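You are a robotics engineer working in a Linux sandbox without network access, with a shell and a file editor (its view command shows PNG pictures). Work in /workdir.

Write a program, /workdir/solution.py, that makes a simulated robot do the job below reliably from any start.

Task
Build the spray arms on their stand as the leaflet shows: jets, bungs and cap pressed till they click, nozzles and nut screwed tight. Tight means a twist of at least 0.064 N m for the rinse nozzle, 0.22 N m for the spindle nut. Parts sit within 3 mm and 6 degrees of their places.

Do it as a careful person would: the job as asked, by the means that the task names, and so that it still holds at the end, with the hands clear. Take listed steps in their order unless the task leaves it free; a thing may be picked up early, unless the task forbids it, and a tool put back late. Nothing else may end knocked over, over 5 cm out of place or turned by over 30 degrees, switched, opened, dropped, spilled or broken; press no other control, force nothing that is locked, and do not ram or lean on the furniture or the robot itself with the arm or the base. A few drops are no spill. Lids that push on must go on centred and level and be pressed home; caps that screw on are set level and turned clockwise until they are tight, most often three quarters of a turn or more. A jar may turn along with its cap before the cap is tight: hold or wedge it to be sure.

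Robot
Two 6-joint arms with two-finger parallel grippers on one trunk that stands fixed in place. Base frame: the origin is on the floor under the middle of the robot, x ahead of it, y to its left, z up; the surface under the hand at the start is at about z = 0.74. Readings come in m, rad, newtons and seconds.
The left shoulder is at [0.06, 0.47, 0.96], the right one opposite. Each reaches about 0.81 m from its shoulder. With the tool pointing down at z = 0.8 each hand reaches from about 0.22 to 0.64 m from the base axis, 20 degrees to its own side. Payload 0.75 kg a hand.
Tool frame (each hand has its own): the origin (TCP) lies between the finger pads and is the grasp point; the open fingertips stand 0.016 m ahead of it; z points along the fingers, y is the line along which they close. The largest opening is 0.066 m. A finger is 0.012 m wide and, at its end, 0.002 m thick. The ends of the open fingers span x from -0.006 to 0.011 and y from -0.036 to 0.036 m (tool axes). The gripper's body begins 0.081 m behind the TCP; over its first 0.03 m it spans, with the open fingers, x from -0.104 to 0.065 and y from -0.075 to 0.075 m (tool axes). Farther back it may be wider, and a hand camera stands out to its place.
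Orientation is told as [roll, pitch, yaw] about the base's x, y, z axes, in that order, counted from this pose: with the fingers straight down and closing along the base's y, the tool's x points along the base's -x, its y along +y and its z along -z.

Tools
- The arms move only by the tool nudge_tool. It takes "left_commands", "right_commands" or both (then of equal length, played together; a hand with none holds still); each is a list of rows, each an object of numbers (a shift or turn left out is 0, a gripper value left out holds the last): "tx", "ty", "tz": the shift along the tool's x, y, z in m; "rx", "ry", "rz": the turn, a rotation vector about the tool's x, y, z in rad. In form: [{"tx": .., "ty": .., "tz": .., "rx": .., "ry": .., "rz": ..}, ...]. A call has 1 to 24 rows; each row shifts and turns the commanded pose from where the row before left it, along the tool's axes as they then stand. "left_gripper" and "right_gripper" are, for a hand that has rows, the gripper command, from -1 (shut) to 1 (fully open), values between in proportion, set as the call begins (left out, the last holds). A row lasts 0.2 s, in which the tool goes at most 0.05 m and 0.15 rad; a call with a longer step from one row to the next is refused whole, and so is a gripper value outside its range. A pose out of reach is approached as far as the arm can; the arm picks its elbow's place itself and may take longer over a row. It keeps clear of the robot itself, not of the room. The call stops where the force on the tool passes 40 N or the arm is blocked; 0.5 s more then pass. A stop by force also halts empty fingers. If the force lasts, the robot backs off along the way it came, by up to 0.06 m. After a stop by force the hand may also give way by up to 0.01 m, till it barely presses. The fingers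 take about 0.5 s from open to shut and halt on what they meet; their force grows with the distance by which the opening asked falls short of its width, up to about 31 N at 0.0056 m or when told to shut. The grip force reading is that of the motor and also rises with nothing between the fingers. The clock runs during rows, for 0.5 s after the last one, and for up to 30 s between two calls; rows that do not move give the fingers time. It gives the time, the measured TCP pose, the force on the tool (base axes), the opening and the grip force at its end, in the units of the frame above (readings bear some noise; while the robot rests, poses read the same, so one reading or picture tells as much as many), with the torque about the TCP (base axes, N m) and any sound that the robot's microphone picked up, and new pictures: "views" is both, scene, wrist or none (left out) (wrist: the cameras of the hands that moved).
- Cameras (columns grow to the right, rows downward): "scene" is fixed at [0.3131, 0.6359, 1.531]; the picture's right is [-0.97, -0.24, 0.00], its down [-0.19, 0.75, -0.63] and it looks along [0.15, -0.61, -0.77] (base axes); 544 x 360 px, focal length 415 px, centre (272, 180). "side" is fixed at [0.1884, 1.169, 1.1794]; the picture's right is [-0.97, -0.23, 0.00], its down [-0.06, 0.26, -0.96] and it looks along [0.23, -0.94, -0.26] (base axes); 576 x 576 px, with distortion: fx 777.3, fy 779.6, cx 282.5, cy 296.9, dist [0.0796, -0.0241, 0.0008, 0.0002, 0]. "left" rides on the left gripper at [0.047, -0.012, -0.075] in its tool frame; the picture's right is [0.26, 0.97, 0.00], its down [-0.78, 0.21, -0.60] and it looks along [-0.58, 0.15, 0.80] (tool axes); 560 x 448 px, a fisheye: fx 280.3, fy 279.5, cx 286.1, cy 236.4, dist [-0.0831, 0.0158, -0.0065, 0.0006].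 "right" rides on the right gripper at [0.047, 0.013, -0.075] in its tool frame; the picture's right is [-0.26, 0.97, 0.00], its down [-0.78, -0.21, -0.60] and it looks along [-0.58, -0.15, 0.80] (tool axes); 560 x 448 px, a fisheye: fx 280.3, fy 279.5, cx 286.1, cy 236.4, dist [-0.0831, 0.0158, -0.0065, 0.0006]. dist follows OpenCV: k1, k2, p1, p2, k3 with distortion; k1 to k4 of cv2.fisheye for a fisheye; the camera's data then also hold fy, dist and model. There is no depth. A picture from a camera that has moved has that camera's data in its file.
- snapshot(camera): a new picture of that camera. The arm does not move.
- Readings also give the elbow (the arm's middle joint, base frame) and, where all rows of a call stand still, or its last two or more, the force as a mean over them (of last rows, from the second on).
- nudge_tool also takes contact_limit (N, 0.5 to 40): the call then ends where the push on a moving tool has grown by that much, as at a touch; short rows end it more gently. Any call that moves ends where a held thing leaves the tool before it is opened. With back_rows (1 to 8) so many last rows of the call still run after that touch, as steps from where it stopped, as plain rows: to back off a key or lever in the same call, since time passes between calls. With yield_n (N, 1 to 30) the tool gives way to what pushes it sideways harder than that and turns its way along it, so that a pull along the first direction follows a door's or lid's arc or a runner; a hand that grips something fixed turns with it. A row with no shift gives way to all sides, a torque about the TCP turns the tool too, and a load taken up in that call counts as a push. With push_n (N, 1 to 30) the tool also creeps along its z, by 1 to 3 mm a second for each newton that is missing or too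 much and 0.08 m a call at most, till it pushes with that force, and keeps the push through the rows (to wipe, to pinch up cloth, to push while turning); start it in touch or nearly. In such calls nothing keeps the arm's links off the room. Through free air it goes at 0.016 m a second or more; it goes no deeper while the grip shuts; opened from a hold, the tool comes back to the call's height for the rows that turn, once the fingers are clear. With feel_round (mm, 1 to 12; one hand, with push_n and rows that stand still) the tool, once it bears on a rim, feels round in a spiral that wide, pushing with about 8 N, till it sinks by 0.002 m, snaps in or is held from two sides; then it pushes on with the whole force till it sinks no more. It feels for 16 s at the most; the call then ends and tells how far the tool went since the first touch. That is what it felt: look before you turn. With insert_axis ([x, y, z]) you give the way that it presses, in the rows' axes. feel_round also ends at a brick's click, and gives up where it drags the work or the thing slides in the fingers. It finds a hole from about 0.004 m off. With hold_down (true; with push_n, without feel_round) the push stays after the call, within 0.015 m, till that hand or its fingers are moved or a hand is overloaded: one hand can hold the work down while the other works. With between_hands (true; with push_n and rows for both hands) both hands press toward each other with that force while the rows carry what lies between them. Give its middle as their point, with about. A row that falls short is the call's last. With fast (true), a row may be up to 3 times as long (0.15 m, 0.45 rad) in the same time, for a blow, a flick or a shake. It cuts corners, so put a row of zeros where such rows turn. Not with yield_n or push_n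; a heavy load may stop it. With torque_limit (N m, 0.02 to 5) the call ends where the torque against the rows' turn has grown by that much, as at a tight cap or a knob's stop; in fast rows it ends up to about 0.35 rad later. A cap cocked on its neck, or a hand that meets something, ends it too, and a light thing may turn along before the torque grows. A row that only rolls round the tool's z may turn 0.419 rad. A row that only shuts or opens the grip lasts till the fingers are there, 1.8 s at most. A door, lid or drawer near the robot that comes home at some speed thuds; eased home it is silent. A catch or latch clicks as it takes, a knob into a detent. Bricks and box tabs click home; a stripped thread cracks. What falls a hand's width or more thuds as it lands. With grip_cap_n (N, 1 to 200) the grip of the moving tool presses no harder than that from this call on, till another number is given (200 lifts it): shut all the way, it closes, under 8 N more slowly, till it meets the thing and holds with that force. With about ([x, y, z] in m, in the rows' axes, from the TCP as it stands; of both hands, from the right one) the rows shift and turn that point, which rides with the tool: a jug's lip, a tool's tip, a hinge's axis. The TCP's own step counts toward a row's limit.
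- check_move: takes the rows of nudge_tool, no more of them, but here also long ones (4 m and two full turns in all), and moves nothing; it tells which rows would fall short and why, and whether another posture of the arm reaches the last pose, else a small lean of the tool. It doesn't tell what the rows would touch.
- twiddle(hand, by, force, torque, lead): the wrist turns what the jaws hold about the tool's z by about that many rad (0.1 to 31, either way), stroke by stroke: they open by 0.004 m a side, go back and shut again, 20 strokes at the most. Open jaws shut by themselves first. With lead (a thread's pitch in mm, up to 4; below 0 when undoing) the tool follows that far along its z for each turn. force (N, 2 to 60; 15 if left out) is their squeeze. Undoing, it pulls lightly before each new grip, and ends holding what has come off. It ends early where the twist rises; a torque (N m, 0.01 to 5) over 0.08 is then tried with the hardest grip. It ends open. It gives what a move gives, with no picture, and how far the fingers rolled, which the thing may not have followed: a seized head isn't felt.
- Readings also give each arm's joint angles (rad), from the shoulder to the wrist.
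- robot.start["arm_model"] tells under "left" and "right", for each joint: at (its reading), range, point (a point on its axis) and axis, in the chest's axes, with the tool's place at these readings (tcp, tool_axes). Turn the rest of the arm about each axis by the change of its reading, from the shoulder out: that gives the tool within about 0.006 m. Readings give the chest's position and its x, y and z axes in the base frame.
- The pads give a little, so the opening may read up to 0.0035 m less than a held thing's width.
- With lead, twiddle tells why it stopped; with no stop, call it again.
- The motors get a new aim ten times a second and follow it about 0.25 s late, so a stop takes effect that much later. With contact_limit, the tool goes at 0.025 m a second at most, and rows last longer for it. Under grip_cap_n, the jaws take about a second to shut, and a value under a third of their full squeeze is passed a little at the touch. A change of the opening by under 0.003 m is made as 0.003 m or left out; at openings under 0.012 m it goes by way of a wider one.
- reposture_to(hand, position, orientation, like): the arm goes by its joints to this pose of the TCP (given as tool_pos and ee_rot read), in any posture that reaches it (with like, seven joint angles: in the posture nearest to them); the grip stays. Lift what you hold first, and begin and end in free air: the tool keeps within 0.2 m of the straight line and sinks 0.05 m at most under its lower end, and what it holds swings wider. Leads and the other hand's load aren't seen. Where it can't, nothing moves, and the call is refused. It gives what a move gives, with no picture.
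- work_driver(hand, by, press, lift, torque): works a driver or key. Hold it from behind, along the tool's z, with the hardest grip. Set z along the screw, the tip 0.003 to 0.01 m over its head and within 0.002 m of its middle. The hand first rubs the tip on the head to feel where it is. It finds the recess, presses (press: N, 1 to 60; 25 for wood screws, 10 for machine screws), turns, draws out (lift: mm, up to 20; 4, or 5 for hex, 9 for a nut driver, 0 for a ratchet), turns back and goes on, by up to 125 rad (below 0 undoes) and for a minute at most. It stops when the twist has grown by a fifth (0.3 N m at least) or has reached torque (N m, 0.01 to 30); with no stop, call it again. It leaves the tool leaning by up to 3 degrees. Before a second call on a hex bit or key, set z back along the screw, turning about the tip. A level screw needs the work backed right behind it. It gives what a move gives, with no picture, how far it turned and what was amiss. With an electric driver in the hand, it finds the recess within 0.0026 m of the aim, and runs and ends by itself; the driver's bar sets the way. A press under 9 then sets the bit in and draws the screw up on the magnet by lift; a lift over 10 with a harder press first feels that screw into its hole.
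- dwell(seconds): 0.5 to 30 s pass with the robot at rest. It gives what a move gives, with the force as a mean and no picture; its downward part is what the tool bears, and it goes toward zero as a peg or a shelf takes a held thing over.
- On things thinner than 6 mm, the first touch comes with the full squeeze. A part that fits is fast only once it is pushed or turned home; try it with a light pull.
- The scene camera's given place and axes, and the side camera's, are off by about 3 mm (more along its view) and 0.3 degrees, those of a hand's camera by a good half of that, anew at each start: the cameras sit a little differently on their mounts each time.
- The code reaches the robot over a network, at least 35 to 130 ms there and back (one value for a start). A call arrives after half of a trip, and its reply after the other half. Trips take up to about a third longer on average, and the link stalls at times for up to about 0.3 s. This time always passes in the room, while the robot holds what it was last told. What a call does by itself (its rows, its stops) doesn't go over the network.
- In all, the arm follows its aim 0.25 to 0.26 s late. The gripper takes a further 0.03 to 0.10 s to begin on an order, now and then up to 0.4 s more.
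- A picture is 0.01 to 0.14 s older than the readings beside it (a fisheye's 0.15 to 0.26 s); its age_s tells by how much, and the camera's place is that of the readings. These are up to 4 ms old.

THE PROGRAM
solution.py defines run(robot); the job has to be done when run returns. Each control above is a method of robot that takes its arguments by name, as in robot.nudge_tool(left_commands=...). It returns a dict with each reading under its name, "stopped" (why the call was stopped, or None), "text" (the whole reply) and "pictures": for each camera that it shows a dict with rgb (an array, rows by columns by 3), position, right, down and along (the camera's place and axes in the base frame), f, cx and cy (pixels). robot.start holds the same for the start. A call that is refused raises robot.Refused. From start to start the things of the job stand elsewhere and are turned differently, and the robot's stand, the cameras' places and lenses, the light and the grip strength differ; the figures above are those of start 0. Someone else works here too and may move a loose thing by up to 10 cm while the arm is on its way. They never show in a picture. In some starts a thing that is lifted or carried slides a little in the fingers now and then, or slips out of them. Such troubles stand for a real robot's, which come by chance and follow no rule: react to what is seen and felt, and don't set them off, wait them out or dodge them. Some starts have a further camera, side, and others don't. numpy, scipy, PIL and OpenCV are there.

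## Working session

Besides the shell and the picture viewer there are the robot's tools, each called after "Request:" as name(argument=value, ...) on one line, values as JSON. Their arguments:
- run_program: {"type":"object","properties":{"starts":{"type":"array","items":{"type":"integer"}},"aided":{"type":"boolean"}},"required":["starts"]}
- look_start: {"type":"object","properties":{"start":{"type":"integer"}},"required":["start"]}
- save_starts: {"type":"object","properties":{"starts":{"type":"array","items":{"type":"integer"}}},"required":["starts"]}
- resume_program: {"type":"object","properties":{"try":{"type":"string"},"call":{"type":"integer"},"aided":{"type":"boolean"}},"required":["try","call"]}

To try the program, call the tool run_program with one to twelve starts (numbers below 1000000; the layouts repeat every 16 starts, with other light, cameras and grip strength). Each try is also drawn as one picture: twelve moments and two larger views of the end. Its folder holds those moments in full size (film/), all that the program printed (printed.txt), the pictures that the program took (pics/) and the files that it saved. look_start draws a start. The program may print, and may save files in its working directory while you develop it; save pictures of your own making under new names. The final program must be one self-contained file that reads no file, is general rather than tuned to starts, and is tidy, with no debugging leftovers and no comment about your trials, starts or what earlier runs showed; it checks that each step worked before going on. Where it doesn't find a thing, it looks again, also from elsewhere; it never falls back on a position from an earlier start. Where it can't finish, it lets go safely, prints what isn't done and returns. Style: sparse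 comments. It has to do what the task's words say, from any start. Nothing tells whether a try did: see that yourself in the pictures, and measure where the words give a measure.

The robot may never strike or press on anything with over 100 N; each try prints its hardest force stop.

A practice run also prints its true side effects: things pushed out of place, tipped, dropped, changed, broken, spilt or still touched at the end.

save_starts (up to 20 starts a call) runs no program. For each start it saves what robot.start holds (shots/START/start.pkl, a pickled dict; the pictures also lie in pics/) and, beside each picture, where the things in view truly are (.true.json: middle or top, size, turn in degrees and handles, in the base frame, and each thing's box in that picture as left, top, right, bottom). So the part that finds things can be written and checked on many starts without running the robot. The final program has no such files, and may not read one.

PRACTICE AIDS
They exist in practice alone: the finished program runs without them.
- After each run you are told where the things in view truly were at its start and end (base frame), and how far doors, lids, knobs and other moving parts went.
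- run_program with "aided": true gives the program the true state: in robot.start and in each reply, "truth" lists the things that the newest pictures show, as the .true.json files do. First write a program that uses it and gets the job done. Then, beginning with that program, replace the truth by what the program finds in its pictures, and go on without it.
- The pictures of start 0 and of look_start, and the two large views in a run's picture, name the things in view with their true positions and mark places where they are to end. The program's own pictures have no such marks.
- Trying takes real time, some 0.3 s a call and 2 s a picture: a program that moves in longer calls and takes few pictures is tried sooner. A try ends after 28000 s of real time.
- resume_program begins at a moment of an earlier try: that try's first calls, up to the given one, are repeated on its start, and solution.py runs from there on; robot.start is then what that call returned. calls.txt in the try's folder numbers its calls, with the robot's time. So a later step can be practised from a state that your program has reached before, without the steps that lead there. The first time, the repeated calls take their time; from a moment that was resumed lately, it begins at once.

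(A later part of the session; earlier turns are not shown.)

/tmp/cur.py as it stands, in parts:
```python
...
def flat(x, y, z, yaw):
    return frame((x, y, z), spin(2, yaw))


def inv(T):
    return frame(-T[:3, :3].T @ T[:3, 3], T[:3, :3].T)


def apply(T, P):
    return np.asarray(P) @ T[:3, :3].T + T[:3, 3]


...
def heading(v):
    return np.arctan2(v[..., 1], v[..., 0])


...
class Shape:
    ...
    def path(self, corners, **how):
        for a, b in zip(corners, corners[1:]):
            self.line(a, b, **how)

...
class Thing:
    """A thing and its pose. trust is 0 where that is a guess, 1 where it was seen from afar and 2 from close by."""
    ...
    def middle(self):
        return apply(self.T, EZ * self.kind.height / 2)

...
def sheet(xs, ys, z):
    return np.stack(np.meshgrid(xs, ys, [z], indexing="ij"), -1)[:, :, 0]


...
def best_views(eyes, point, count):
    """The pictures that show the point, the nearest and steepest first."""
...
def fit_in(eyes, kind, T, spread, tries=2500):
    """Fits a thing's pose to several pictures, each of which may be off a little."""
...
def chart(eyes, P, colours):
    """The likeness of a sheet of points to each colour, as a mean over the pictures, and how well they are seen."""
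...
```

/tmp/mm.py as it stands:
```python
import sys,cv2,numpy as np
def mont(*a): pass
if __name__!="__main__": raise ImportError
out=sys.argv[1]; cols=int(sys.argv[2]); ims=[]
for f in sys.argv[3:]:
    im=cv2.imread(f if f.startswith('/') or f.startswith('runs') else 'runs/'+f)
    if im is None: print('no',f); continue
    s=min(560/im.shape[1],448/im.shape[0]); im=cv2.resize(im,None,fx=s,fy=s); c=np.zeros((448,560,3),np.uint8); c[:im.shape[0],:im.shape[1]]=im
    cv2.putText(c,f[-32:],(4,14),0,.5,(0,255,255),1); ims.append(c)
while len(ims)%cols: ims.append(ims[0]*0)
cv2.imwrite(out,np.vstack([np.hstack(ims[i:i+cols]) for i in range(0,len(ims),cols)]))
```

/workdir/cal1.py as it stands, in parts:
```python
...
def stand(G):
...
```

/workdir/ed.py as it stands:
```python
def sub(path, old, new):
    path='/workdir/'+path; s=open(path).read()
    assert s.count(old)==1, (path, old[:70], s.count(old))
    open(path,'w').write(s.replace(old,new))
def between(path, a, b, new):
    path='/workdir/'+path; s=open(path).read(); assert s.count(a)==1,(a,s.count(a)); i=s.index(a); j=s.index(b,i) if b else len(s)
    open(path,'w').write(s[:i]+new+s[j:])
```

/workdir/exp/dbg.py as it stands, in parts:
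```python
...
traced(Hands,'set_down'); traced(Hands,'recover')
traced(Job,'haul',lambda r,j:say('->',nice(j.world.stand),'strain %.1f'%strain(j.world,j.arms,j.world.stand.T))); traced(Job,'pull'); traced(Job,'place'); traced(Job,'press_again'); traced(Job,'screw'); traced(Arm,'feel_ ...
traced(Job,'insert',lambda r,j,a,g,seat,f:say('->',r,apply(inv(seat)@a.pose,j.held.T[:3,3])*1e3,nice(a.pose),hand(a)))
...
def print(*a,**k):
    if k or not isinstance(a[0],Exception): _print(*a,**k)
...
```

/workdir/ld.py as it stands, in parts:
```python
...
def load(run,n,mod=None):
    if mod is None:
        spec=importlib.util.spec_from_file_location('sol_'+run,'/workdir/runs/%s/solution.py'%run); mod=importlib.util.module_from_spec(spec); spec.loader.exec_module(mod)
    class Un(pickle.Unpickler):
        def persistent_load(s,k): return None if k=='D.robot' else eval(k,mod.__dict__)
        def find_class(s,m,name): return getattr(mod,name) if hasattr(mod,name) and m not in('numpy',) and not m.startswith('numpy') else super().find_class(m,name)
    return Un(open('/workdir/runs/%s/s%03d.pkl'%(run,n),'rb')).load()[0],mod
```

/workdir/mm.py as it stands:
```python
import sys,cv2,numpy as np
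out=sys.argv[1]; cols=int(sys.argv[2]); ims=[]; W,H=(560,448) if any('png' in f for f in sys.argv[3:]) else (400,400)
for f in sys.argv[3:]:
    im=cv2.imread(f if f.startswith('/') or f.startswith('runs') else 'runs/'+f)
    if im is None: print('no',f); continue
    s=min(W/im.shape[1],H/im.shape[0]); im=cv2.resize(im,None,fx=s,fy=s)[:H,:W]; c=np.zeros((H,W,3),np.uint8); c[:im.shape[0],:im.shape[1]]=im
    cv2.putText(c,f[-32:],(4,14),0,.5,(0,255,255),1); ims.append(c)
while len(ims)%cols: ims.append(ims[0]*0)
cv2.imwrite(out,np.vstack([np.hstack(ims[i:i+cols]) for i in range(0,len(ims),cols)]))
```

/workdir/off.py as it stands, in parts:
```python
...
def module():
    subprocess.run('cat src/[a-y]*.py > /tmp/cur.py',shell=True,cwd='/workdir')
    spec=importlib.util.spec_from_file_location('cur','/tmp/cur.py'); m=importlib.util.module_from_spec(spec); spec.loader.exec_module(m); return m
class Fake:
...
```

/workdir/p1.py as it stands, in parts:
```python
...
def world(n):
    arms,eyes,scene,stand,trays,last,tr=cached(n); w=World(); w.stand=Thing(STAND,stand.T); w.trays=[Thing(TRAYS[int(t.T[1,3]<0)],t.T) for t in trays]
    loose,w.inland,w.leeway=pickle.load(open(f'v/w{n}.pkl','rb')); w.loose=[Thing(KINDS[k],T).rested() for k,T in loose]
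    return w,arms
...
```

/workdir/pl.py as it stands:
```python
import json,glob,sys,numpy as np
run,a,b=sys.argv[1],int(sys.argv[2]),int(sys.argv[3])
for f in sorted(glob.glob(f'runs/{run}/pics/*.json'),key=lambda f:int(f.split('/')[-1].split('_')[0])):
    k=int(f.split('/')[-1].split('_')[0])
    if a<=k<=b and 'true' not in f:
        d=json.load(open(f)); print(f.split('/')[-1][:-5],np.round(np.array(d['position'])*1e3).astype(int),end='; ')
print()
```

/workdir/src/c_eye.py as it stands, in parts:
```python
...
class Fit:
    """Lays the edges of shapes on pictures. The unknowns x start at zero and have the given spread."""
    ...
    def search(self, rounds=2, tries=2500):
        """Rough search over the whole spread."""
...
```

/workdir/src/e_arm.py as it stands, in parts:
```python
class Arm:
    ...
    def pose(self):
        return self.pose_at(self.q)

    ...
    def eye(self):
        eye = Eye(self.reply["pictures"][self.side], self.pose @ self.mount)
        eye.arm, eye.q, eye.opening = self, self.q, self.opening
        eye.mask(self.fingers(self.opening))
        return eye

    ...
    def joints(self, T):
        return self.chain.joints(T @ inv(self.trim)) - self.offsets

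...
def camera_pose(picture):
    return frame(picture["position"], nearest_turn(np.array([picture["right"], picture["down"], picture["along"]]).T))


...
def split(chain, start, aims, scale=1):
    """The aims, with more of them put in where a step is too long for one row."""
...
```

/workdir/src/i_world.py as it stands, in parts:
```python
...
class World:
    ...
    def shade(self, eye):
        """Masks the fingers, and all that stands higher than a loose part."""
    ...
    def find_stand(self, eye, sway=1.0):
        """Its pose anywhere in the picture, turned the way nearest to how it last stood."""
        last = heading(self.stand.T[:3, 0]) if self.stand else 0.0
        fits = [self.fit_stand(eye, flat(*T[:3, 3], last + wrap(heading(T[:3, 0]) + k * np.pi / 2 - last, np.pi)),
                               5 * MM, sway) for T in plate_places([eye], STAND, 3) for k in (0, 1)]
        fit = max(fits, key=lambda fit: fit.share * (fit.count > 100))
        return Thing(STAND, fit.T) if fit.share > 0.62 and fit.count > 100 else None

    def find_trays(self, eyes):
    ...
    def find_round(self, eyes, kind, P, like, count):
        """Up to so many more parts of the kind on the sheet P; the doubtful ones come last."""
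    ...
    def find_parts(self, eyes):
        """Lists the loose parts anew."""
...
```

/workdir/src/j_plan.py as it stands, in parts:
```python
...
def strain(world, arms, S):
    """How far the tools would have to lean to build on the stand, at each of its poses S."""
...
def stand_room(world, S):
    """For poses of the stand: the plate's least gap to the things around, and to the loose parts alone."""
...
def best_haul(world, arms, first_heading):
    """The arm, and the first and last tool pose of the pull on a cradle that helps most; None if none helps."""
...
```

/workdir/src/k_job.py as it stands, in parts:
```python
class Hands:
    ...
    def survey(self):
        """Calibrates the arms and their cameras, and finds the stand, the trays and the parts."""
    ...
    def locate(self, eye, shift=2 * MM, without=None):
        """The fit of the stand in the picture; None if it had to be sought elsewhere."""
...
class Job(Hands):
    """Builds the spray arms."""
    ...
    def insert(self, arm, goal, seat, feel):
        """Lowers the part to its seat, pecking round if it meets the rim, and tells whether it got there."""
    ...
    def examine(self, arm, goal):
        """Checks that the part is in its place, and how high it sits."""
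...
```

View /workdir/runs/037_start100/film.png

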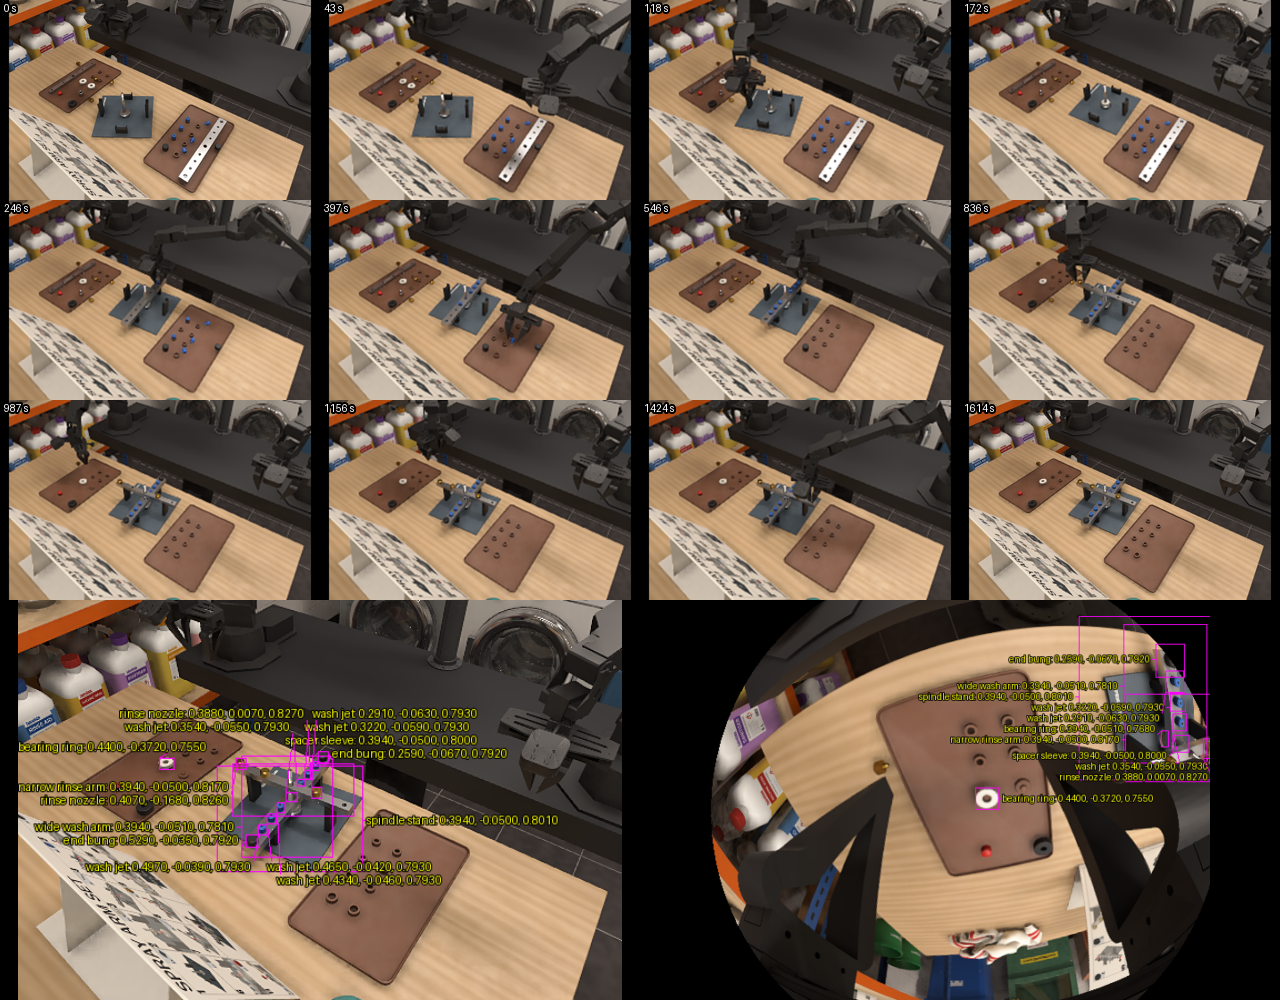

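```bash
cd /workdir && python3 mm.py v/a.png 3 037_start100/pics/{548_right,549_right,563_left,564_left,567_left,482_right}.png; ls runs/037_start100/pics | grep png | head -30 | tr '\n' ' '; grep -h "nozzle(" runs/03[45]_start{36,52}/log.txt | head -3 | grep -o "nozzle([^)]*)" | head -8; cat ld.py
```

```text
000_left.png 000_right.png 000_scene.png 000_side.png 002_left.png 005_right.png 006_left.png 008_left.png 009_left.png 011_left.png 012_left.png 014_left.png 015_left.png 017_left.png 018_left.png 021_right.png 022_right.png 026_right.png 027_right.png 028_right.png 030_right.png 031_right.png 033_right.png 034_right.png 037_right.png 061_right.png 063_right.png 070_right.png 071_right.png 080_right.png nozzle(359,-496,748 t90 h-88 tr1)
nozzle(370,-261,749 t0 h0 tr1)
nozzle(503,-256,748 t90 h93 tr1)
nozzle(398,-333,753 t0 h0 tr1)
nozzle(398,-333,753 t0 h0 tr1)
nozzle(389,-106,830 t0 h97 tr1)
import pickle,sys,importlib.util
def load(run,n,mod=None):
    if mod is None:
        spec=importlib.util.spec_from_file_location('sol_'+run,'/workdir/runs/%s/solution.py'%run); mod=importlib.util.module_from_spec(spec); spec.loader.exec_module(mod)
    class Un(pickle.Unpickler):
        def persistent_load(s,k): return None if k=='D.robot' else eval(k,mod.__dict__)
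        def find_class(s,m,name): return getattr(mod,name) if hasattr(mod,name) and m not in('numpy',) and not m.startswith('numpy') else super().find_class(m,name)
    return Un(open('/workdir/runs/%s/s%03d.pkl'%(run,n),'rb')).load()[0],mod
```

View /workdir/v/a.png

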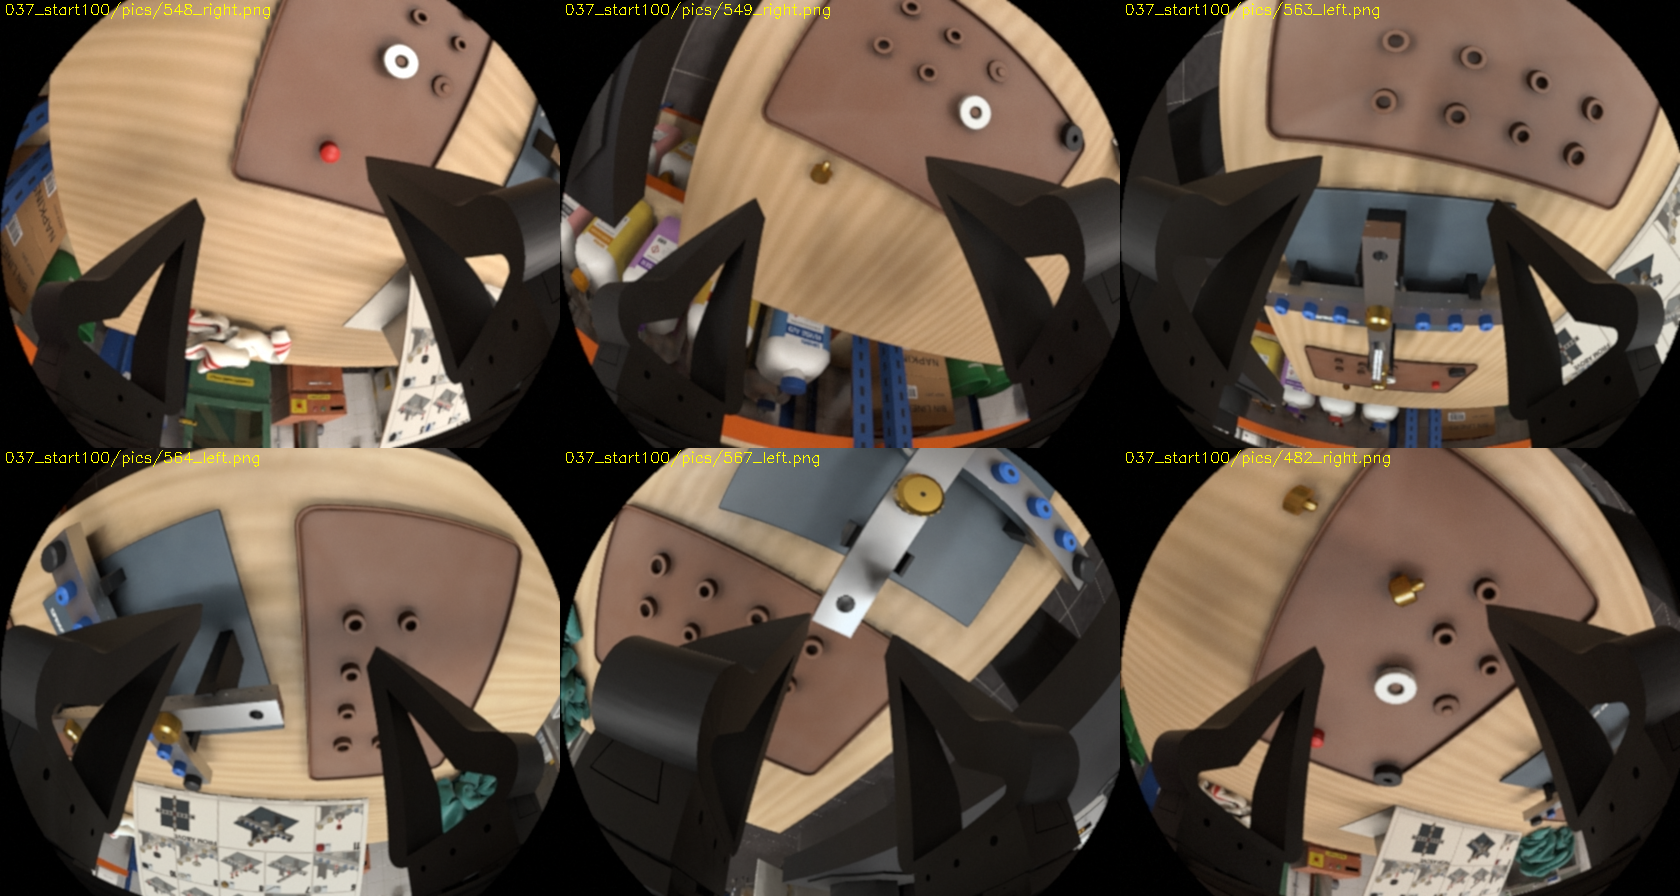

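Request:
save_starts(starts=[100,106,111])

```text
shots/100: start.pkl, pics/000_scene.true.json, pics/000_right.true.json, pics/000_left.true.json, pics/000_side.true.json
shots/106: start.pkl, pics/000_scene.true.json, pics/000_right.true.json, pics/000_left.true.json, pics/000_side.true.json
shots/111: start.pkl, pics/000_scene.true.json, pics/000_right.true.json, pics/000_left.true.json, pics/000_side.true.json
```

```bash
cd /workdir && cat > rp.py <<'EOF'
"""replay the survey (and later looks) of a run without debug state"""
import json,glob,re,pickle,numpy as np,cv2,off
class Rb:
    Refused=RuntimeError
    def __init__(s,start): s.start=start
def setup(run,m=None,start=None):
    m=m or off.module(); n=int(run.split('start')[1])
    st=pickle.load(open(f'/workdir/shots/{start if start is not None else n}/start.pkl','rb'))
    for c in('left','right','scene'):
        d=json.load(open(f'/workdir/runs/{run}/pics/000_{c}.json')); st['pictures'][c]=dict(d,rgb=cv2.imread(f'/workdir/runs/{run}/pics/000_{c}.png')[:,:,::-1].copy())
    job=m.Job(Rb(st)); nominal={a.side:a.mount for a in job.arms}; P={}
    for f in glob.glob(f'/workdir/runs/{run}/pics/*.json'):
        g=re.search(r'/(\d+)_(left|right).json',f)
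        if g and int(g.group(1)): P[int(g.group(1))]=(g.group(2),f)
    order=sorted(P)
    def show(k,opening=.066):
        side,f=P[k]; arm=job.arms[side=='right']; d=json.load(open(f)); arm.q=arm.chain.joints(m.camera_pose(d)@m.inv(nominal[side])); arm.opening=opening
        arm.reply={'pictures':{side:dict(d,rgb=cv2.imread(f[:-4]+'png')[:,:,::-1].copy())}}; return arm
    def pic(k,opening=.066):
        e=show(k,opening).eye(); e.n=k; return e
    job.pic=pic; job.order=order; job.queue=list(order); job.eyes=[]
    def nxt(arm,opening):
        while P[job.queue[0]][0]!=arm.side: job.queue.pop(0)
        return job.queue.pop(0)
    def travel(arm,goal,opening=None,look=True):
        job.out=arm
        if look: job.eyes.append(pic(nxt(arm,opening),opening or .066)); return job.eyes[-1]
    job.travel=travel; job.park=lambda:None
    for a in job.arms:
        a.sync=lambda:None
        a.follow=lambda path,a=a,opening=None,**k: show(nxt(a,opening),opening)
    def at(k): job.queue=[i for i in order if i>=k]
    job.at=at
    return job,m
def nice(m,v): return off.nice(m,v)
if __name__=='__main__':
    import sys
    for run in sys.argv[1:]:
        job,m=setup(run); job.survey(); print(run,[e.n for e in job.eyes]); print(' '.join(nice(m,t) for t in [job.world.stand]+job.world.trays+job.world.loose))
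EOF
nproc; (python3 rp.py 037_start100 & python3 rp.py 037_start111 & python3 rp.py 037_start106; wait) 2>&1 | tail -20
```

```text
2
037_start100 [6, 8, 9, 11, 12, 14, 15, 17, 18, 21, 22, 26, 27, 28, 30, 31, 33, 34]
stand(482,-87,743 t0 h0 tr1) tray(443,-375,742 t0 h0 tr1) tray(441,195,742 t0 h0 tr1) wide arm(440,248,752 t1 h82 tr1) narrow arm(444,-434,749 t1 h112 tr1) jet(439,197,750 t90 h-175 tr1) jet(335,202,751 t90 h142 tr1) jet(489,193,749 t90 h48 tr1) jet(367,135,754 t0 h130 tr1) jet(467,136,755 t0 h170 tr1) jet(417,135,754 t0 h131 tr1) nozzle(371,-262,749 t0 h127 tr1) nozzle(503,-257,748 t90 h91 tr1) nozzle(397,-334,754 t0 h49 tr1) nozzle(358,-497,747 t90 h-89 tr0) cap(551,-393,750 t180 h-13 tr1) nut(566,-295,752 t0 h-125 tr1) bung(414,284,752 t0 h-169 tr1) bung(522,136,755 t0 h-177 tr1) ring(443,-315,753 t0 h-174 tr1) ring(443,-370,753 t0 h174 tr1) spacer(503,-315,754 t0 h-94 tr1)
037_start106 [6, 8, 9, 11, 12, 14, 15, 17, 18, 21, 23, 24, 26, 27, 29, 30, 32, 33]
stand(582,-18,743 t0 h0 tr1) tray(529,-289,742 t0 h0 tr1) tray(541,275,742 t0 h0 tr1) wide arm(543,329,751 t0 h-103 tr1) narrow arm(529,-347,748 t0 h160 tr1) jet(451,290,750 t90 h158 tr1) jet(518,262,755 t0 h-135 tr1) jet(598,259,750 t90 h145 tr1) jet(467,217,755 t0 h70 tr1) jet(567,216,755 t0 h-175 tr1) jet(517,217,756 t0 h-69 tr1) nozzle(513,-159,750 t0 h-107 tr1) nozzle(471,-412,749 t90 h-80 tr1) nozzle(482,-251,753 t0 h-180 tr1) nozzle(425,-171,748 t90 h93 tr1) cap(595,-299,750 t0 h16 tr1) nut(655,-168,746 t0 h107 tr1) bung(518,389,749 t0 h155 tr1) bung(654,129,749 t0 h52 tr1) ring(531,-227,752 t0 h-144 tr1) ring(530,-282,752 t0 h-154 tr1) spacer(565,-159,748 t0 h-50 tr1)
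037_start111 [6, 8, 9, 10, 12, 13, 15, 16, 18, 21, 22, 24, 25, 27, 28, 30, 31, 33]
stand(614,-91,743 t0 h0 tr1) tray(537,-386,742 t0 h0 tr1) tray(549,166,742 t0 h0 tr1) wide arm(547,220,750 t0 h142 tr1) narrow arm(538,-443,749 t2 h93 tr1) jet(562,184,751 t90 h-100 tr1) jet(623,175,749 t90 h-156 tr1) jet(478,103,755 t0 h120 tr1) jet(578,110,755 t0 h-163 tr1) jet(528,106,756 t0 h154 tr1) jet(526,301,744 t90 h-104 tr1) nozzle(429,-408,752 t0 h-131 tr1) nozzle(421,-340,754 t0 h88 tr1) nozzle(538,-256,749 t0 h-144 tr1) nozzle(240,-486,750 t90 h56 tr1) cap(599,-377,750 t0 h129 tr1) nut(733,-319,746 t0 h104 tr1) bung(632,93,754 t9 h-88 tr1) bung(619,300,748 t90 h94 tr1) ring(538,-377,755 t0 h164 tr1) ring(539,-323,753 t0 h-151 tr1) spacer(705,-93,755 t90 h84 tr1)
```

```bash
cd /workdir && cat > /tmp/t.py <<'EOF'
import sys; sys.path.insert(0,'/workdir')
from rp import *
run=sys.argv[1]
job,m=setup(run); 
idf=m.identify
def identify(eyes,kind,point,floor,*a,**k):
    f=idf(eyes,kind,point,floor,*a,**k)
    if kind.name in sys.argv[2:]: print('  id',np.round(point[:2]*1e3),[e.n for e in eyes],nice(m,m.Thing(kind,f.T)),'share %.2f count %d cover %.2f score %.2f'%(f.share,f.count,f.cover,f.score))
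    return f
m.identify=identify
job.survey(); w=job.world
if '111' in run:
    w.loose=[t for t in w.loose if t.kind is not m.SPACER]
    P = m.sheet(np.arange(0.2, 0.8, 1.5e-3), np.arange(-0.58, 0.58, 1.5e-3), m.TABLE + .014)
    print('more'); w.find_round(job.eyes,m.SPACER,P,m.chart(job.eyes,P,['grey'])[0][0],6)
    for p in [(420,-443)]:
        f=m.identify(m.best_views(job.eyes,np.array([*p,754])*1e-3,3),m.SPACER,np.array([*p,754])*1e-3,.744)
    e=job.pic(359,.0455); w.shade(e); g=m.fit_in([e],m.SPACER,f.T,(.002,.002,.001,.05,.05,.001),1200); print('pick',g.share,g.count)
else:
    part=[t for t in w.loose if t.kind is m.NOZZLE and t.middle[1]<-.45][0]
    print([ (k,np.round(job.pic(k).T[:3,3]*1e3).tolist()) for k in job.order if 380<k<485])
EOF
(python3 /tmp/t.py 037_start111 spacer > /tmp/a.txt 2>&1 & python3 /tmp/t.py 037_start100 nozzle > /tmp/b.txt 2>&1; wait); cat /tmp/a.txt /tmp/b.txt
```

```text
Traceback (most recent call last):
  File "/tmp/t.py", line 4, in <module>
    job,m=setup(run);
          ~~~~~^^^^^
  File "/workdir/rp.py", line 11, in setup
    job=m.Job(Rb(st)); nominal={a.side:a.mount for a in job.arms}; P={}
        ^^^^^
AttributeError: module 'cur' has no attribute 'Job'
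  id [ 370. -264.] [34, 27, 26] nozzle(371,-262,749 t2 h127 tr1) share 0.80 count 199 cover 0.94 score 1.18
  id [ 358. -501.] [33, 31, 9] nozzle(358,-497,747 t94 h-89 tr1) share 0.67 count 185 cover 0.58 score 0.90
  id [ 502. -255.] [30, 28, 34] nozzle(503,-257,748 t90 h91 tr1) share 0.83 count 237 cover 0.69 score 1.11
  id [ 397. -336.] [34, 33, 26] nozzle(397,-334,754 t2 h49 tr1) share 0.68 count 184 cover 0.50 score 0.88
  id [ 209. -481.] [34, 6] nozzle(207,-486,750 t90 h72 tr1) share 0.65 count 114 cover 0.54 score 0.87
[(409, [523.0, -201.0, 932.0]), (410, [356.0, -315.0, 873.0]), (414, [355.0, -314.0, 869.0]), (415, [407.0, -40.0, 934.0]), (422, [415.0, -111.0, 933.0]), (425, [431.0, 25.0, 941.0]), (469, [464.0, 7.0, 967.0]), (470, [489.0, -297.0, 873.0]), (474, [491.0, -295.0, 867.0]), (477, [341.0, -383.0, 866.0]), (481, [317.0, -368.0, 916.0]), (482, [320.0, -452.0, 914.0]), (483, [403.0, -411.0, 883.0])]
```

```bash
cd /workdir && python3 - <<'EOF'
from ed import *
sub('off.py',"""    subprocess.run('cat src/[a-y]*.py > /tmp/cur.py',shell=True,cwd='/workdir')
    spec=importlib.util.spec_from_file_location('cur','/tmp/cur.py');""","""    import os; p='/tmp/cur%d.py'%os.getpid(); subprocess.run('cat %s/[a-y]*.py > %s'%(os.environ.get('SRC','src'),p),shell=True,cwd='/workdir')
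    spec=importlib.util.spec_from_file_location('cur',p);""")
EOF
python3 pl.py 037_start100 300 410; python3 /tmp/t.py 037_start111 spacer
```

```text
301_left [422  37 882]; 303_right [469 -69 906]; 318_right [435 -98 903]; 319_right [ 456 -322  879]; 322_right [ 458 -320  874]; 325_right [414 -89 970]; 334_right [ 480 -137  907]; 336_right [ 400 -425  874]; 340_right [ 401 -423  870]; 343_right [388 -96 968]; 352_right [ 399 -204  939]; 353_right [ 215 -477  927]; 354_right [ 201 -478  925]; 355_right [ 375 -300  880]; 358_right [ 374 -299  879]; 359_right [ 386 -131  940]; 367_right [335 -81 934]; 370_right [ 455 -171  946]; 409_right [ 522 -206  932]; 410_right [ 356 -317  874]; 
  id [ 601. -324.] [28, 30, 21] spacer(600,-323,751 t1 h150 tr1) share 0.68 count 190 cover 0.31 score 0.80
  id [ 536. -441.] [30, 33, 24] spacer(528,-443,753 t90 h0 tr1) share 0.67 count 109 cover 0.02 score 0.55
  id [ 539. -322.] [28, 30, 27] spacer(534,-321,754 t4 h165 tr1) share 0.45 count 119 cover 0.70 score 0.73
  id [473. 147.] [12, 10, 16] spacer(472,147,752 t4 h-135 tr1) share 0.42 count 98 cover -0.52 score 0.22
  id [623. 107.] [12, 8, 13] spacer(633,95,753 t97 h-62 tr1) share 0.65 count 113 cover 0.09 score 0.56
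  id [ 415. -442.] [30, 31, 25] spacer(419,-441,757 t88 h180 tr1) share 0.53 count 121 cover 0.35 score 0.55
  id [ 661. -444.] [30, 28, 27] spacer(650,-444,758 t89 h-0 tr1) share 0.57 count 101 cover 0.24 score 0.54
  id [ 605. -325.] [28, 30, 21] spacer(600,-323,751 t1 h170 tr1) share 0.69 count 192 cover 0.30 score 0.81
  id [ 557. -444.] [30, 33, 24] spacer(572,-443,754 t91 h-2 tr1) share 0.62 count 111 cover 0.25 score 0.60
  id [695. -97.] [21, 22, 9] spacer(705,-93,755 t91 h84 tr1) share 0.85 count 81 cover 0.56 score 0.95
more
  id [ 601. -324.] [28, 30, 21] spacer(600,-323,751 t1 h150 tr1) share 0.68 count 190 cover 0.31 score 0.80
  id [ 536. -441.] [30, 33, 24] spacer(528,-443,753 t90 h0 tr1) share 0.67 count 109 cover 0.02 score 0.55
  id [ 539. -322.] [28, 30, 27] spacer(534,-321,754 t4 h165 tr1) share 0.45 count 119 cover 0.70 score 0.73
  id [473. 147.] [12, 10, 16] spacer(472,147,752 t4 h-135 tr1) share 0.42 count 98 cover -0.52 score 0.22
  id [623. 107.] [12, 8, 13] spacer(633,95,753 t97 h-62 tr1) share 0.65 count 113 cover 0.09 score 0.56
  id [ 416. -441.] [30, 31, 25] spacer(419,-441,757 t88 h180 tr1) share 0.52 count 119 cover 0.35 score 0.54
  id [520. 149.] [12, 10, 21] spacer(520,147,753 t5 h136 tr1) share 0.39 count 98 cover -0.52 score 0.19
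  id [ 727. -318.] [21, 22, 33] spacer(728,-323,750 t0 h39 tr1) share 0.55 count 144 cover 0.31 score 0.67
  id [ 482. -376.] [30, 31, 33] spacer(481,-377,753 t3 h122 tr1) share 0.31 count 71 cover -0.53 score 0.11
  id [ 485. -325.] [28, 33, 31] spacer(471,-337,754 t90 h56 tr1) share 0.38 count 67 cover -0.44 score 0.09
  id [ 415. -442.] [30, 31, 25] spacer(419,-441,757 t88 h180 tr1) share 0.53 count 121 cover 0.35 score 0.55
  id [ 661. -444.] [30, 28, 27] spacer(650,-444,758 t89 h-0 tr1) share 0.57 count 101 cover 0.24 score 0.54
  id [ 605. -325.] [28, 30, 21] spacer(600,-323,751 t1 h170 tr1) share 0.69 count 192 cover 0.30 score 0.81
  id [ 557. -444.] [30, 33, 24] spacer(572,-443,754 t91 h-2 tr1) share 0.62 count 111 cover 0.25 score 0.60
  id [695. -97.] [21, 22, 9] spacer(705,-93,755 t91 h84 tr1) share 0.85 count 81 cover 0.56 score 0.95
  id [ 725. -316.] [21, 22, 33] spacer(726,-321,751 t1 h-56 tr1) share 0.53 count 143 cover 0.33 score 0.66
  id [ 523. -444.] [30, 33, 24] spacer(521,-442,754 t91 h-3 tr1) share 0.62 count 107 cover 0.09 score 0.54
  id [ 592. -442.] [30, 28, 33] spacer(583,-443,754 t92 h-1 tr1) share 0.55 count 97 cover 0.55 score 0.65
  id [ 496. -444.] [30, 33, 25] spacer(493,-443,758 t90 h-1 tr1) share 0.48 count 91 cover 0.27 score 0.46
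  id [ 631. -444.] [30, 28, 33] spacer(642,-443,754 t91 h-2 tr1) share 0.53 count 95 cover 0.64 score 0.66
  id [ 420. -443.] [30, 31, 25] spacer(419,-441,757 t88 h180 tr1) share 0.53 count 120 cover 0.34 score 0.54
pick 0.3474025974025974 29
```

```bash
cd /workdir && for r in 033_start10 034_start42 035_start58; do echo $r; sed -n '/^haul/,/^--- s003/p' runs/$r/log.txt | grep -v "lead\|fit#\|settle\|grip" | cut -c1-150; tail -1 runs/$r/log.txt; done; python3 pl.py 037_start106 34 80;  python3 - <<'EOF'
import glob,json,re,numpy as np
P=sorted((int(re.search(r'/(\d+)_',f).group(1)),f) for f in glob.glob('/workdir/runs/037_start106/pics/*.json') if 'true' not in f)
s=''
for k,f in P:
    if k>330: d=json.load(open(f)); s+='%d%s(%d,%d,%d) '%(k,f.split('_')[-1][0],*np.array(d['position'])*1e3)
print(s)
EOF
```

```text
033_start10
haul   @24 78s
  best_haul  [L,R] -1.57  @24 78s
    -> [R,[494,-18,808 y90 t20],[338,6,808 y86 t20]]
  pull R [-156.   24.    0.] [  0.    0.  -63.1]  @27 108s
  best_haul  [L,R] -1.57  @55 144s
    -> [R,[389,-8,807 y87 t5],[341,4,807 y85 t5]]
  pull R [-48.  12.   0.] [  0.    0.  -29.1]  @58 151s
  best_haul  [L,R] -1.57  @78 178s
    -> [L,[446,80,775 y-5 t15],[422,128,775 y-0 t15]]
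  pull L [-24.  48.   0.] [ 0.  -0.  86.6]  @82 189s
  best_haul  [L,R] -1.57  @93 205s
    -> None
  -> stand(422,29,743 t0 h-91 tr1) strain 2.4
--- s003 call 93 t 205 cpu 33
END ['nut', 'cap'] 1663.5
034_start42
haul   @24 77s
  best_haul  [L,R] -1.57  @24 77s
    -> [R,[494,-19,808 y-270 t20],[338,5,808 y86 t20]]
  pull R [-156.   24.    0.] [  0.   -0.  -63.4]  @27 106s
  best_haul  [L,R] -1.57  @55 143s
    -> [L,[470,75,775 y-4 t15],[422,111,775 y5 t15]]
  pull L [-48.  36.   0.] [  0.   -0.  155.9]  @59 154s
  best_haul  [L,R] -1.57  @68 169s
    -> [L,[349,2,807 y-84 t0],[337,26,807 y-88 t0]]
  pull L [-12.  24.   0.] [  0.    0.  -80.6]  @72 178s
  best_haul  [L,R] -1.57  @78 186s
    -> None
  -> stand(430,25,743 t0 h-88 tr1) strain 2.7
--- s003 call 78 t 186 cpu 32
END [] 1643.6
035_start58
haul   @24 77s
  best_haul  [L,R] -1.57  @24 77s
    -> [R,[494,-19,808 y-270 t20],[338,-7,808 y88 t20]]
  pull R [-156.   12.    0.] [ -0.    0.  -36.3]  @27 109s
  best_haul  [L,R] -1.57  @55 144s
    -> [L,[441,76,775 y-3 t15],[429,112,775 y-0 t15]]
  pull L [-12.  36.   0.] [ 0.   0.  49.9]  @59 155s
  best_haul  [L,R] -1.57  @70 170s
    -> None
  -> stand(428,14,743 t0 h-90 tr1) strain 2.7
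--- s003 call 70 t 170 cpu 35
END [] 1792.0
036_right [478 -80 911]; 072_right [439 -71 962]; 073_right [410 -56 921]; 
```

```bash
cd /workdir && python3 pl.py 037_start106 73 1600 | sed 's/_right /R/g; s/_left /L/g; s/  */ /g' | cut -c1-6000; python3 mm.py v/a.png 3 037_start106/film/{00_0s,0[1-4]*}.png 037_start106/pics/072_right.png 2>&1; ls runs/037_start106/film
```

```text
073R[410 -56 921]; 082R[435 -53 968]; 083R[ 496 -283 863]; 089R[ 497 -282 856]; 090R[459 -52 952]; 099R[443 -90 884]; 103L[537 355 884]; 106L[536 353 880]; 110L[529 9 986]; 125L[537 354 875]; 129L[488 384 996]; 131L[480 293 994]; 132L[458 324 834]; 139L[461 324 833]; 141L[509 86 938]; 154L[518 154 907]; 155L[418 211 882]; 160L[418 209 876]; 161L[482 74 903]; 172L[424 47 903]; 173L[470 236 879]; 180L[470 236 873]; 181L[463 60 900]; 189L[405 57 901]; 191L[507 200 873]; 195L[507 199 866]; 196L[480 95 893]; 207L[458 141 908]; 208L[504 236 895]; 212L[502 237 888]; 214L[512 -53 917]; 222L[404 343 884]; 226L[377 384 917]; 227L[366 302 918]; 228L[408 420 843]; 234L[407 422 836]; 236L[434 -12 861]; 247L[386 -1 884]; 248L[513 309 827]; 254L[508 306 822]; 257L[472 -13 908]; 268L[506 109 863]; 269L[506 108 862]; 272L[383 -1 887]; 273L[402 302 880]; 277L[400 297 871]; 278L[345 84 865]; 284L[359 184 911]; 285L[313 116 912]; 288R[280 86 827]; 292R[282 86 821]; 295R[ 520 -134 910]; 304R[484 0 917]; 306L[502 440 880]; 310L[500 439 873]; 311L[530 188 905]; 325L[511 100 912]; 336L[470 40 906]; 338L[478 163 921]; 350L[429 201 902]; 352L[586 202 819]; 356L[584 203 810]; 357L[429 -58 846]; 370L[420 -69 842]; 377L[392 329 875]; 382L[385 377 919]; 383L[374 295 917]; 384L[397 360 880]; 389L[399 360 874]; 390L[343 150 867]; 394L[360 184 916]; 395L[313 118 913]; 398R[280 84 827]; 404R[282 84 824]; 407R[ 447 -144 908]; 420R[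 509 -171 909]; 433R[ 480 -178 908]; 445R[ 516 -156 908]; 460R[ 372 -527 824]; 466R[ 341 -387 915]; 467R[ 334 -469 914]; 469R[ 402 -467 880]; 475R[ 397 -466 875]; 477R[ 380 -103 843]; 487R[365 -96 900]; 488R[ 436 -149 927]; 500R[ 379 -200 902]; 501R[ 499 -178 852]; 502R[ 504 -132 912]; 503R[ 534 -208 912]; 504R[ 532 -189 859]; 511R[ 534 -189 850]; 512R[442 -43 952]; 520R[414 -86 907]; 522R[ 514 -355 881]; 527R[ 511 -353 879]; 528R[479 -9 980]; 537R[ 534 -160 920]; 540R[ 476 -116 880]; 545R[ 477 -115 873]; 546R[337 42 937]; 554R[270 55 939]; 557L[419 -12 950]; 600L[346 -74 945]; 602R[ 460 -301 872]; 605R[ 460 -298 870]; 606R[400 -34 930]; 611R[373 -86 938]; 613L[388 -14 939]; 693L[401 119 935]; 695R[ 491 -439 880]; 701R[ 489 -436 874]; 703R[ 524 -104 877]; 711R[ 497 -124 923]; 712R[519 -85 917]; 875R[419 4 911]; 877R[519 -86 909]; 995R[456 -79 928]; 997R[ 439 -133 884]; 1003R[ 435 -133 876]; 1004R[ 396 -310 874]; 1008R[ 363 -302 916]; 1009R[ 373 -384 916]; 1010R[ 385 -330 884]; 1015R[ 382 -329 879]; 1017R[557 -99 878]; 1024R[ 515 -115 910]; 1025R[561 -95 902]; 1187R[499 -95 907]; 1188R[560 -95 898]; 1325R[500 -97 908]; 1326R[ 504 -347 857]; 1332R[ 507 -344 856]; 1333R[425 -10 948]; 1341R[389 -28 938]; 1342R[ 602 -228 840]; 1346R[ 602 -223 837]; 1347R[485 -79 944]; 1356R[ 476 -119 956]; 1357R[487 -78 943]; 1509R[373 14 943]; 1511R[489 -77 931]; 1520R[397 -54 952]; 1521R[ 525 -308 855]; 1526R[ 524 -305 850]; 1527R[451 -56 949]; 1540R[429 -97 967]; 
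[ WARN:0@0.039] global loadsave.cpp:275 findDecoder imread_('runs/037_start106/film/0[1-4]*.png'): can't open/read file: check file path/integrity
no 037_start106/film/0[1-4]*.png
00_0s.png
01_54s.png
02_165s.png
03_266s.png
04_409s.png
05_637s.png
06_981s.png
07_1211s.png
08_1491s.png
09_1833s.png
10_2501s.png
11_2912s.png
```

View /workdir/runs/037_start106/film.png

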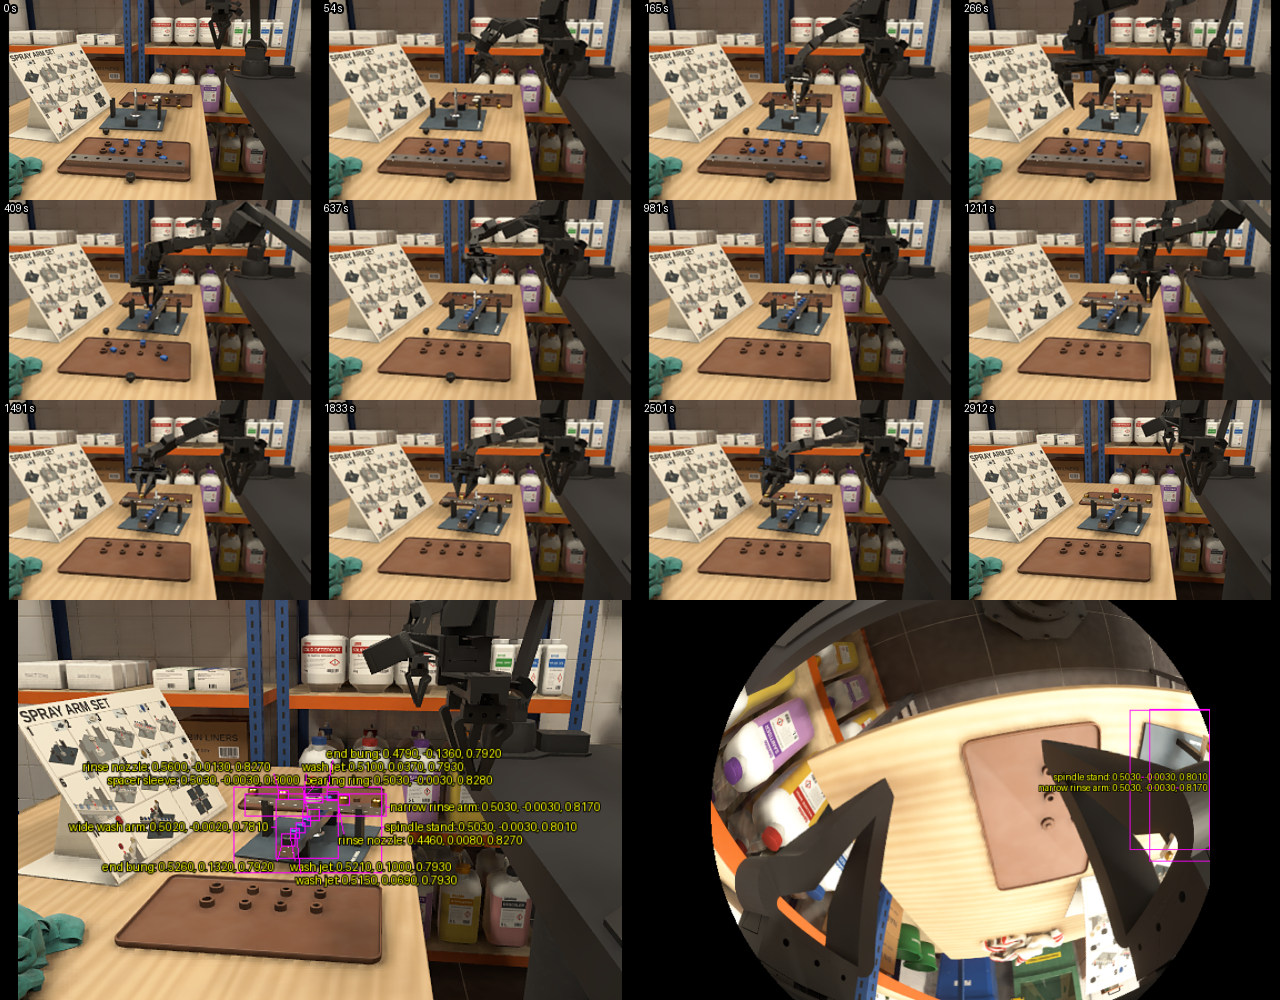

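```bash
cd /workdir && cat > /tmp/t.py <<'EOF'
import sys; sys.path.insert(0,'/workdir')
from rp import *
job,m=setup('037_start106'); job.survey(); w=job.world; h0=m.heading(w.stand.T[:3,0])
sh=lambda S:'(%d,%d,%d)'%(S[0,3]*1e3,S[1,3]*1e3,m.heading(S[:3,0])/m.DEG)
def plan():
    p=m.best_haul(w,job.arms,h0); print(' stand',sh(w.stand.T),'strain %.1f'%m.strain(w,job.arms,w.stand.T),'room',np.round(np.array(m.stand_room(w,w.stand.T))*1e3),'->',p and (p[0].side,sh(p[2]@m.inv(p[1])@w.stand.T)))
plan()
for k in(72,82):
    w.stand=w.find_stand(job.pic(k)); plan()
import matplotlib; matplotlib.use('Agg'); import matplotlib.pyplot as plt
fig,ax=plt.subplots(figsize=(12,7)); ax.imshow(np.clip(w.inland,-.03,.03),extent=(w.YS[0],w.YS[-1],w.XS[0],w.XS[-1]),origin='lower',cmap='gray')
for t in w.loose: ax.text(t.middle[1],t.middle[0],t.kind.name[:3],color='r')
for t in [w.stand]+w.trays:
    c=m.apply(t.T,np.array([(1,1,0),(-1,1,0),(-1,-1,0),(1,-1,0),(1,1,0)])*[t.kind.length/2,t.kind.width/2,0]); ax.plot(c[:,1],c[:,0])
ax.invert_xaxis(); fig.savefig('/workdir/v/a.png',dpi=80)
EOF
cat > /tmp/u.py <<'EOF'
import sys; sys.path.insert(0,'/workdir')
from rp import *
job,m=setup('037_start100'); job.survey(); w=job.world
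w.stand=m.Thing(m.STAND,m.flat(.394,-.050,m.TABLE,7*m.DEG))
for s in w.steps[:6]:
    for g in s: g.filled=g.done=True
noz=w.steps[6]
for g in noz: g.filled=g.done=w.pose(g)[1,3]<.04
eyes=[job.pic(k) for k in job.order if 541<=k<=562]; job.locate(eyes[9],.006); w.find_trays(eyes); w.find_parts(eyes)
print(' '.join(nice(m,t) for t in w.loose))
g=[g for g in noz if not g.filled][0]; job.at(563)
rf=m.Fit.refine
def refine(s,*a):
    rf(s,*a); print('  ',sys._getframe(1).f_code.co_name,'%.2f %d'%(s.share,s.count),np.round(s.x[:6]*1e3,1)); return s
m.Fit.refine=refine
job.examine(job.arms[0],g); print(g.filled,g.proud,[e.n for e in job.eyes[-3:]])
EOF
(python3 /tmp/t.py > /tmp/a.txt 2>&1 & python3 /tmp/u.py > /tmp/b.txt 2>&1; wait); cat /tmp/a.txt /tmp/b.txt
```

```text
 stand (582,-18,-89) strain 28.0 room [22. 22.] -> ('right', '(509,-9,-92)')
 stand (522,-11,-95) strain 12.0 room [22. 22.] -> ('right', '(510,-11,-95)')
 stand (508,-1,-98) strain 9.5 room [ 7. 27.] -> None
Traceback (most recent call last):
  File "/tmp/t.py", line 10, in <module>
    import matplotlib; matplotlib.use('Agg'); import matplotlib.pyplot as plt
    ^^^^^^^^^^^^^^^^^
ModuleNotFoundError: No module named 'matplotlib'
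nozzle(358,-501,749 t77 h87 tr1) cap(552,-393,752 t0 h-167 tr1) nut(566,-296,752 t0 h-124 tr1) ring(443,-369,754 t0 h-135 tr1)
   fit_stand 0.75 850 [-0.2  0.   1.2  1.1 -1.3  1.3]
   behold 0.25 21 [-0.  -0.3  2.2 12.1 -1.6 -0. ]
   behold 0.26 18 [ 1.300e+00  1.000e-01 -4.900e+00 -9.140e+01  4.687e+02 -0.000e+00]
   fit_stand 0.84 674 [ 0.2 -0.2 -0.5 -0.6 -0.5  0. ]
   behold 0.34 22 [ -0.    0.2  -7.5 -10.7  -0.5  -0. ]
   behold 0.40 25 [-3.000e-01  1.600e+00 -7.500e+00  3.763e+02  3.399e+02 -0.000e+00]
   fit_stand 0.91 558 [ 0.6 -0.2  1.  -1.1  3.4 -0.3]
   behold 0.23 20 [-0.  -0.4 -2.7 14.1 -4.2  0. ]
   behold 0.27 19 [-1.800e+00 -2.000e-01 -1.200e+00  8.860e+01 -3.624e+02  0.000e+00]
False 0.0 [563, 564, 567]
```

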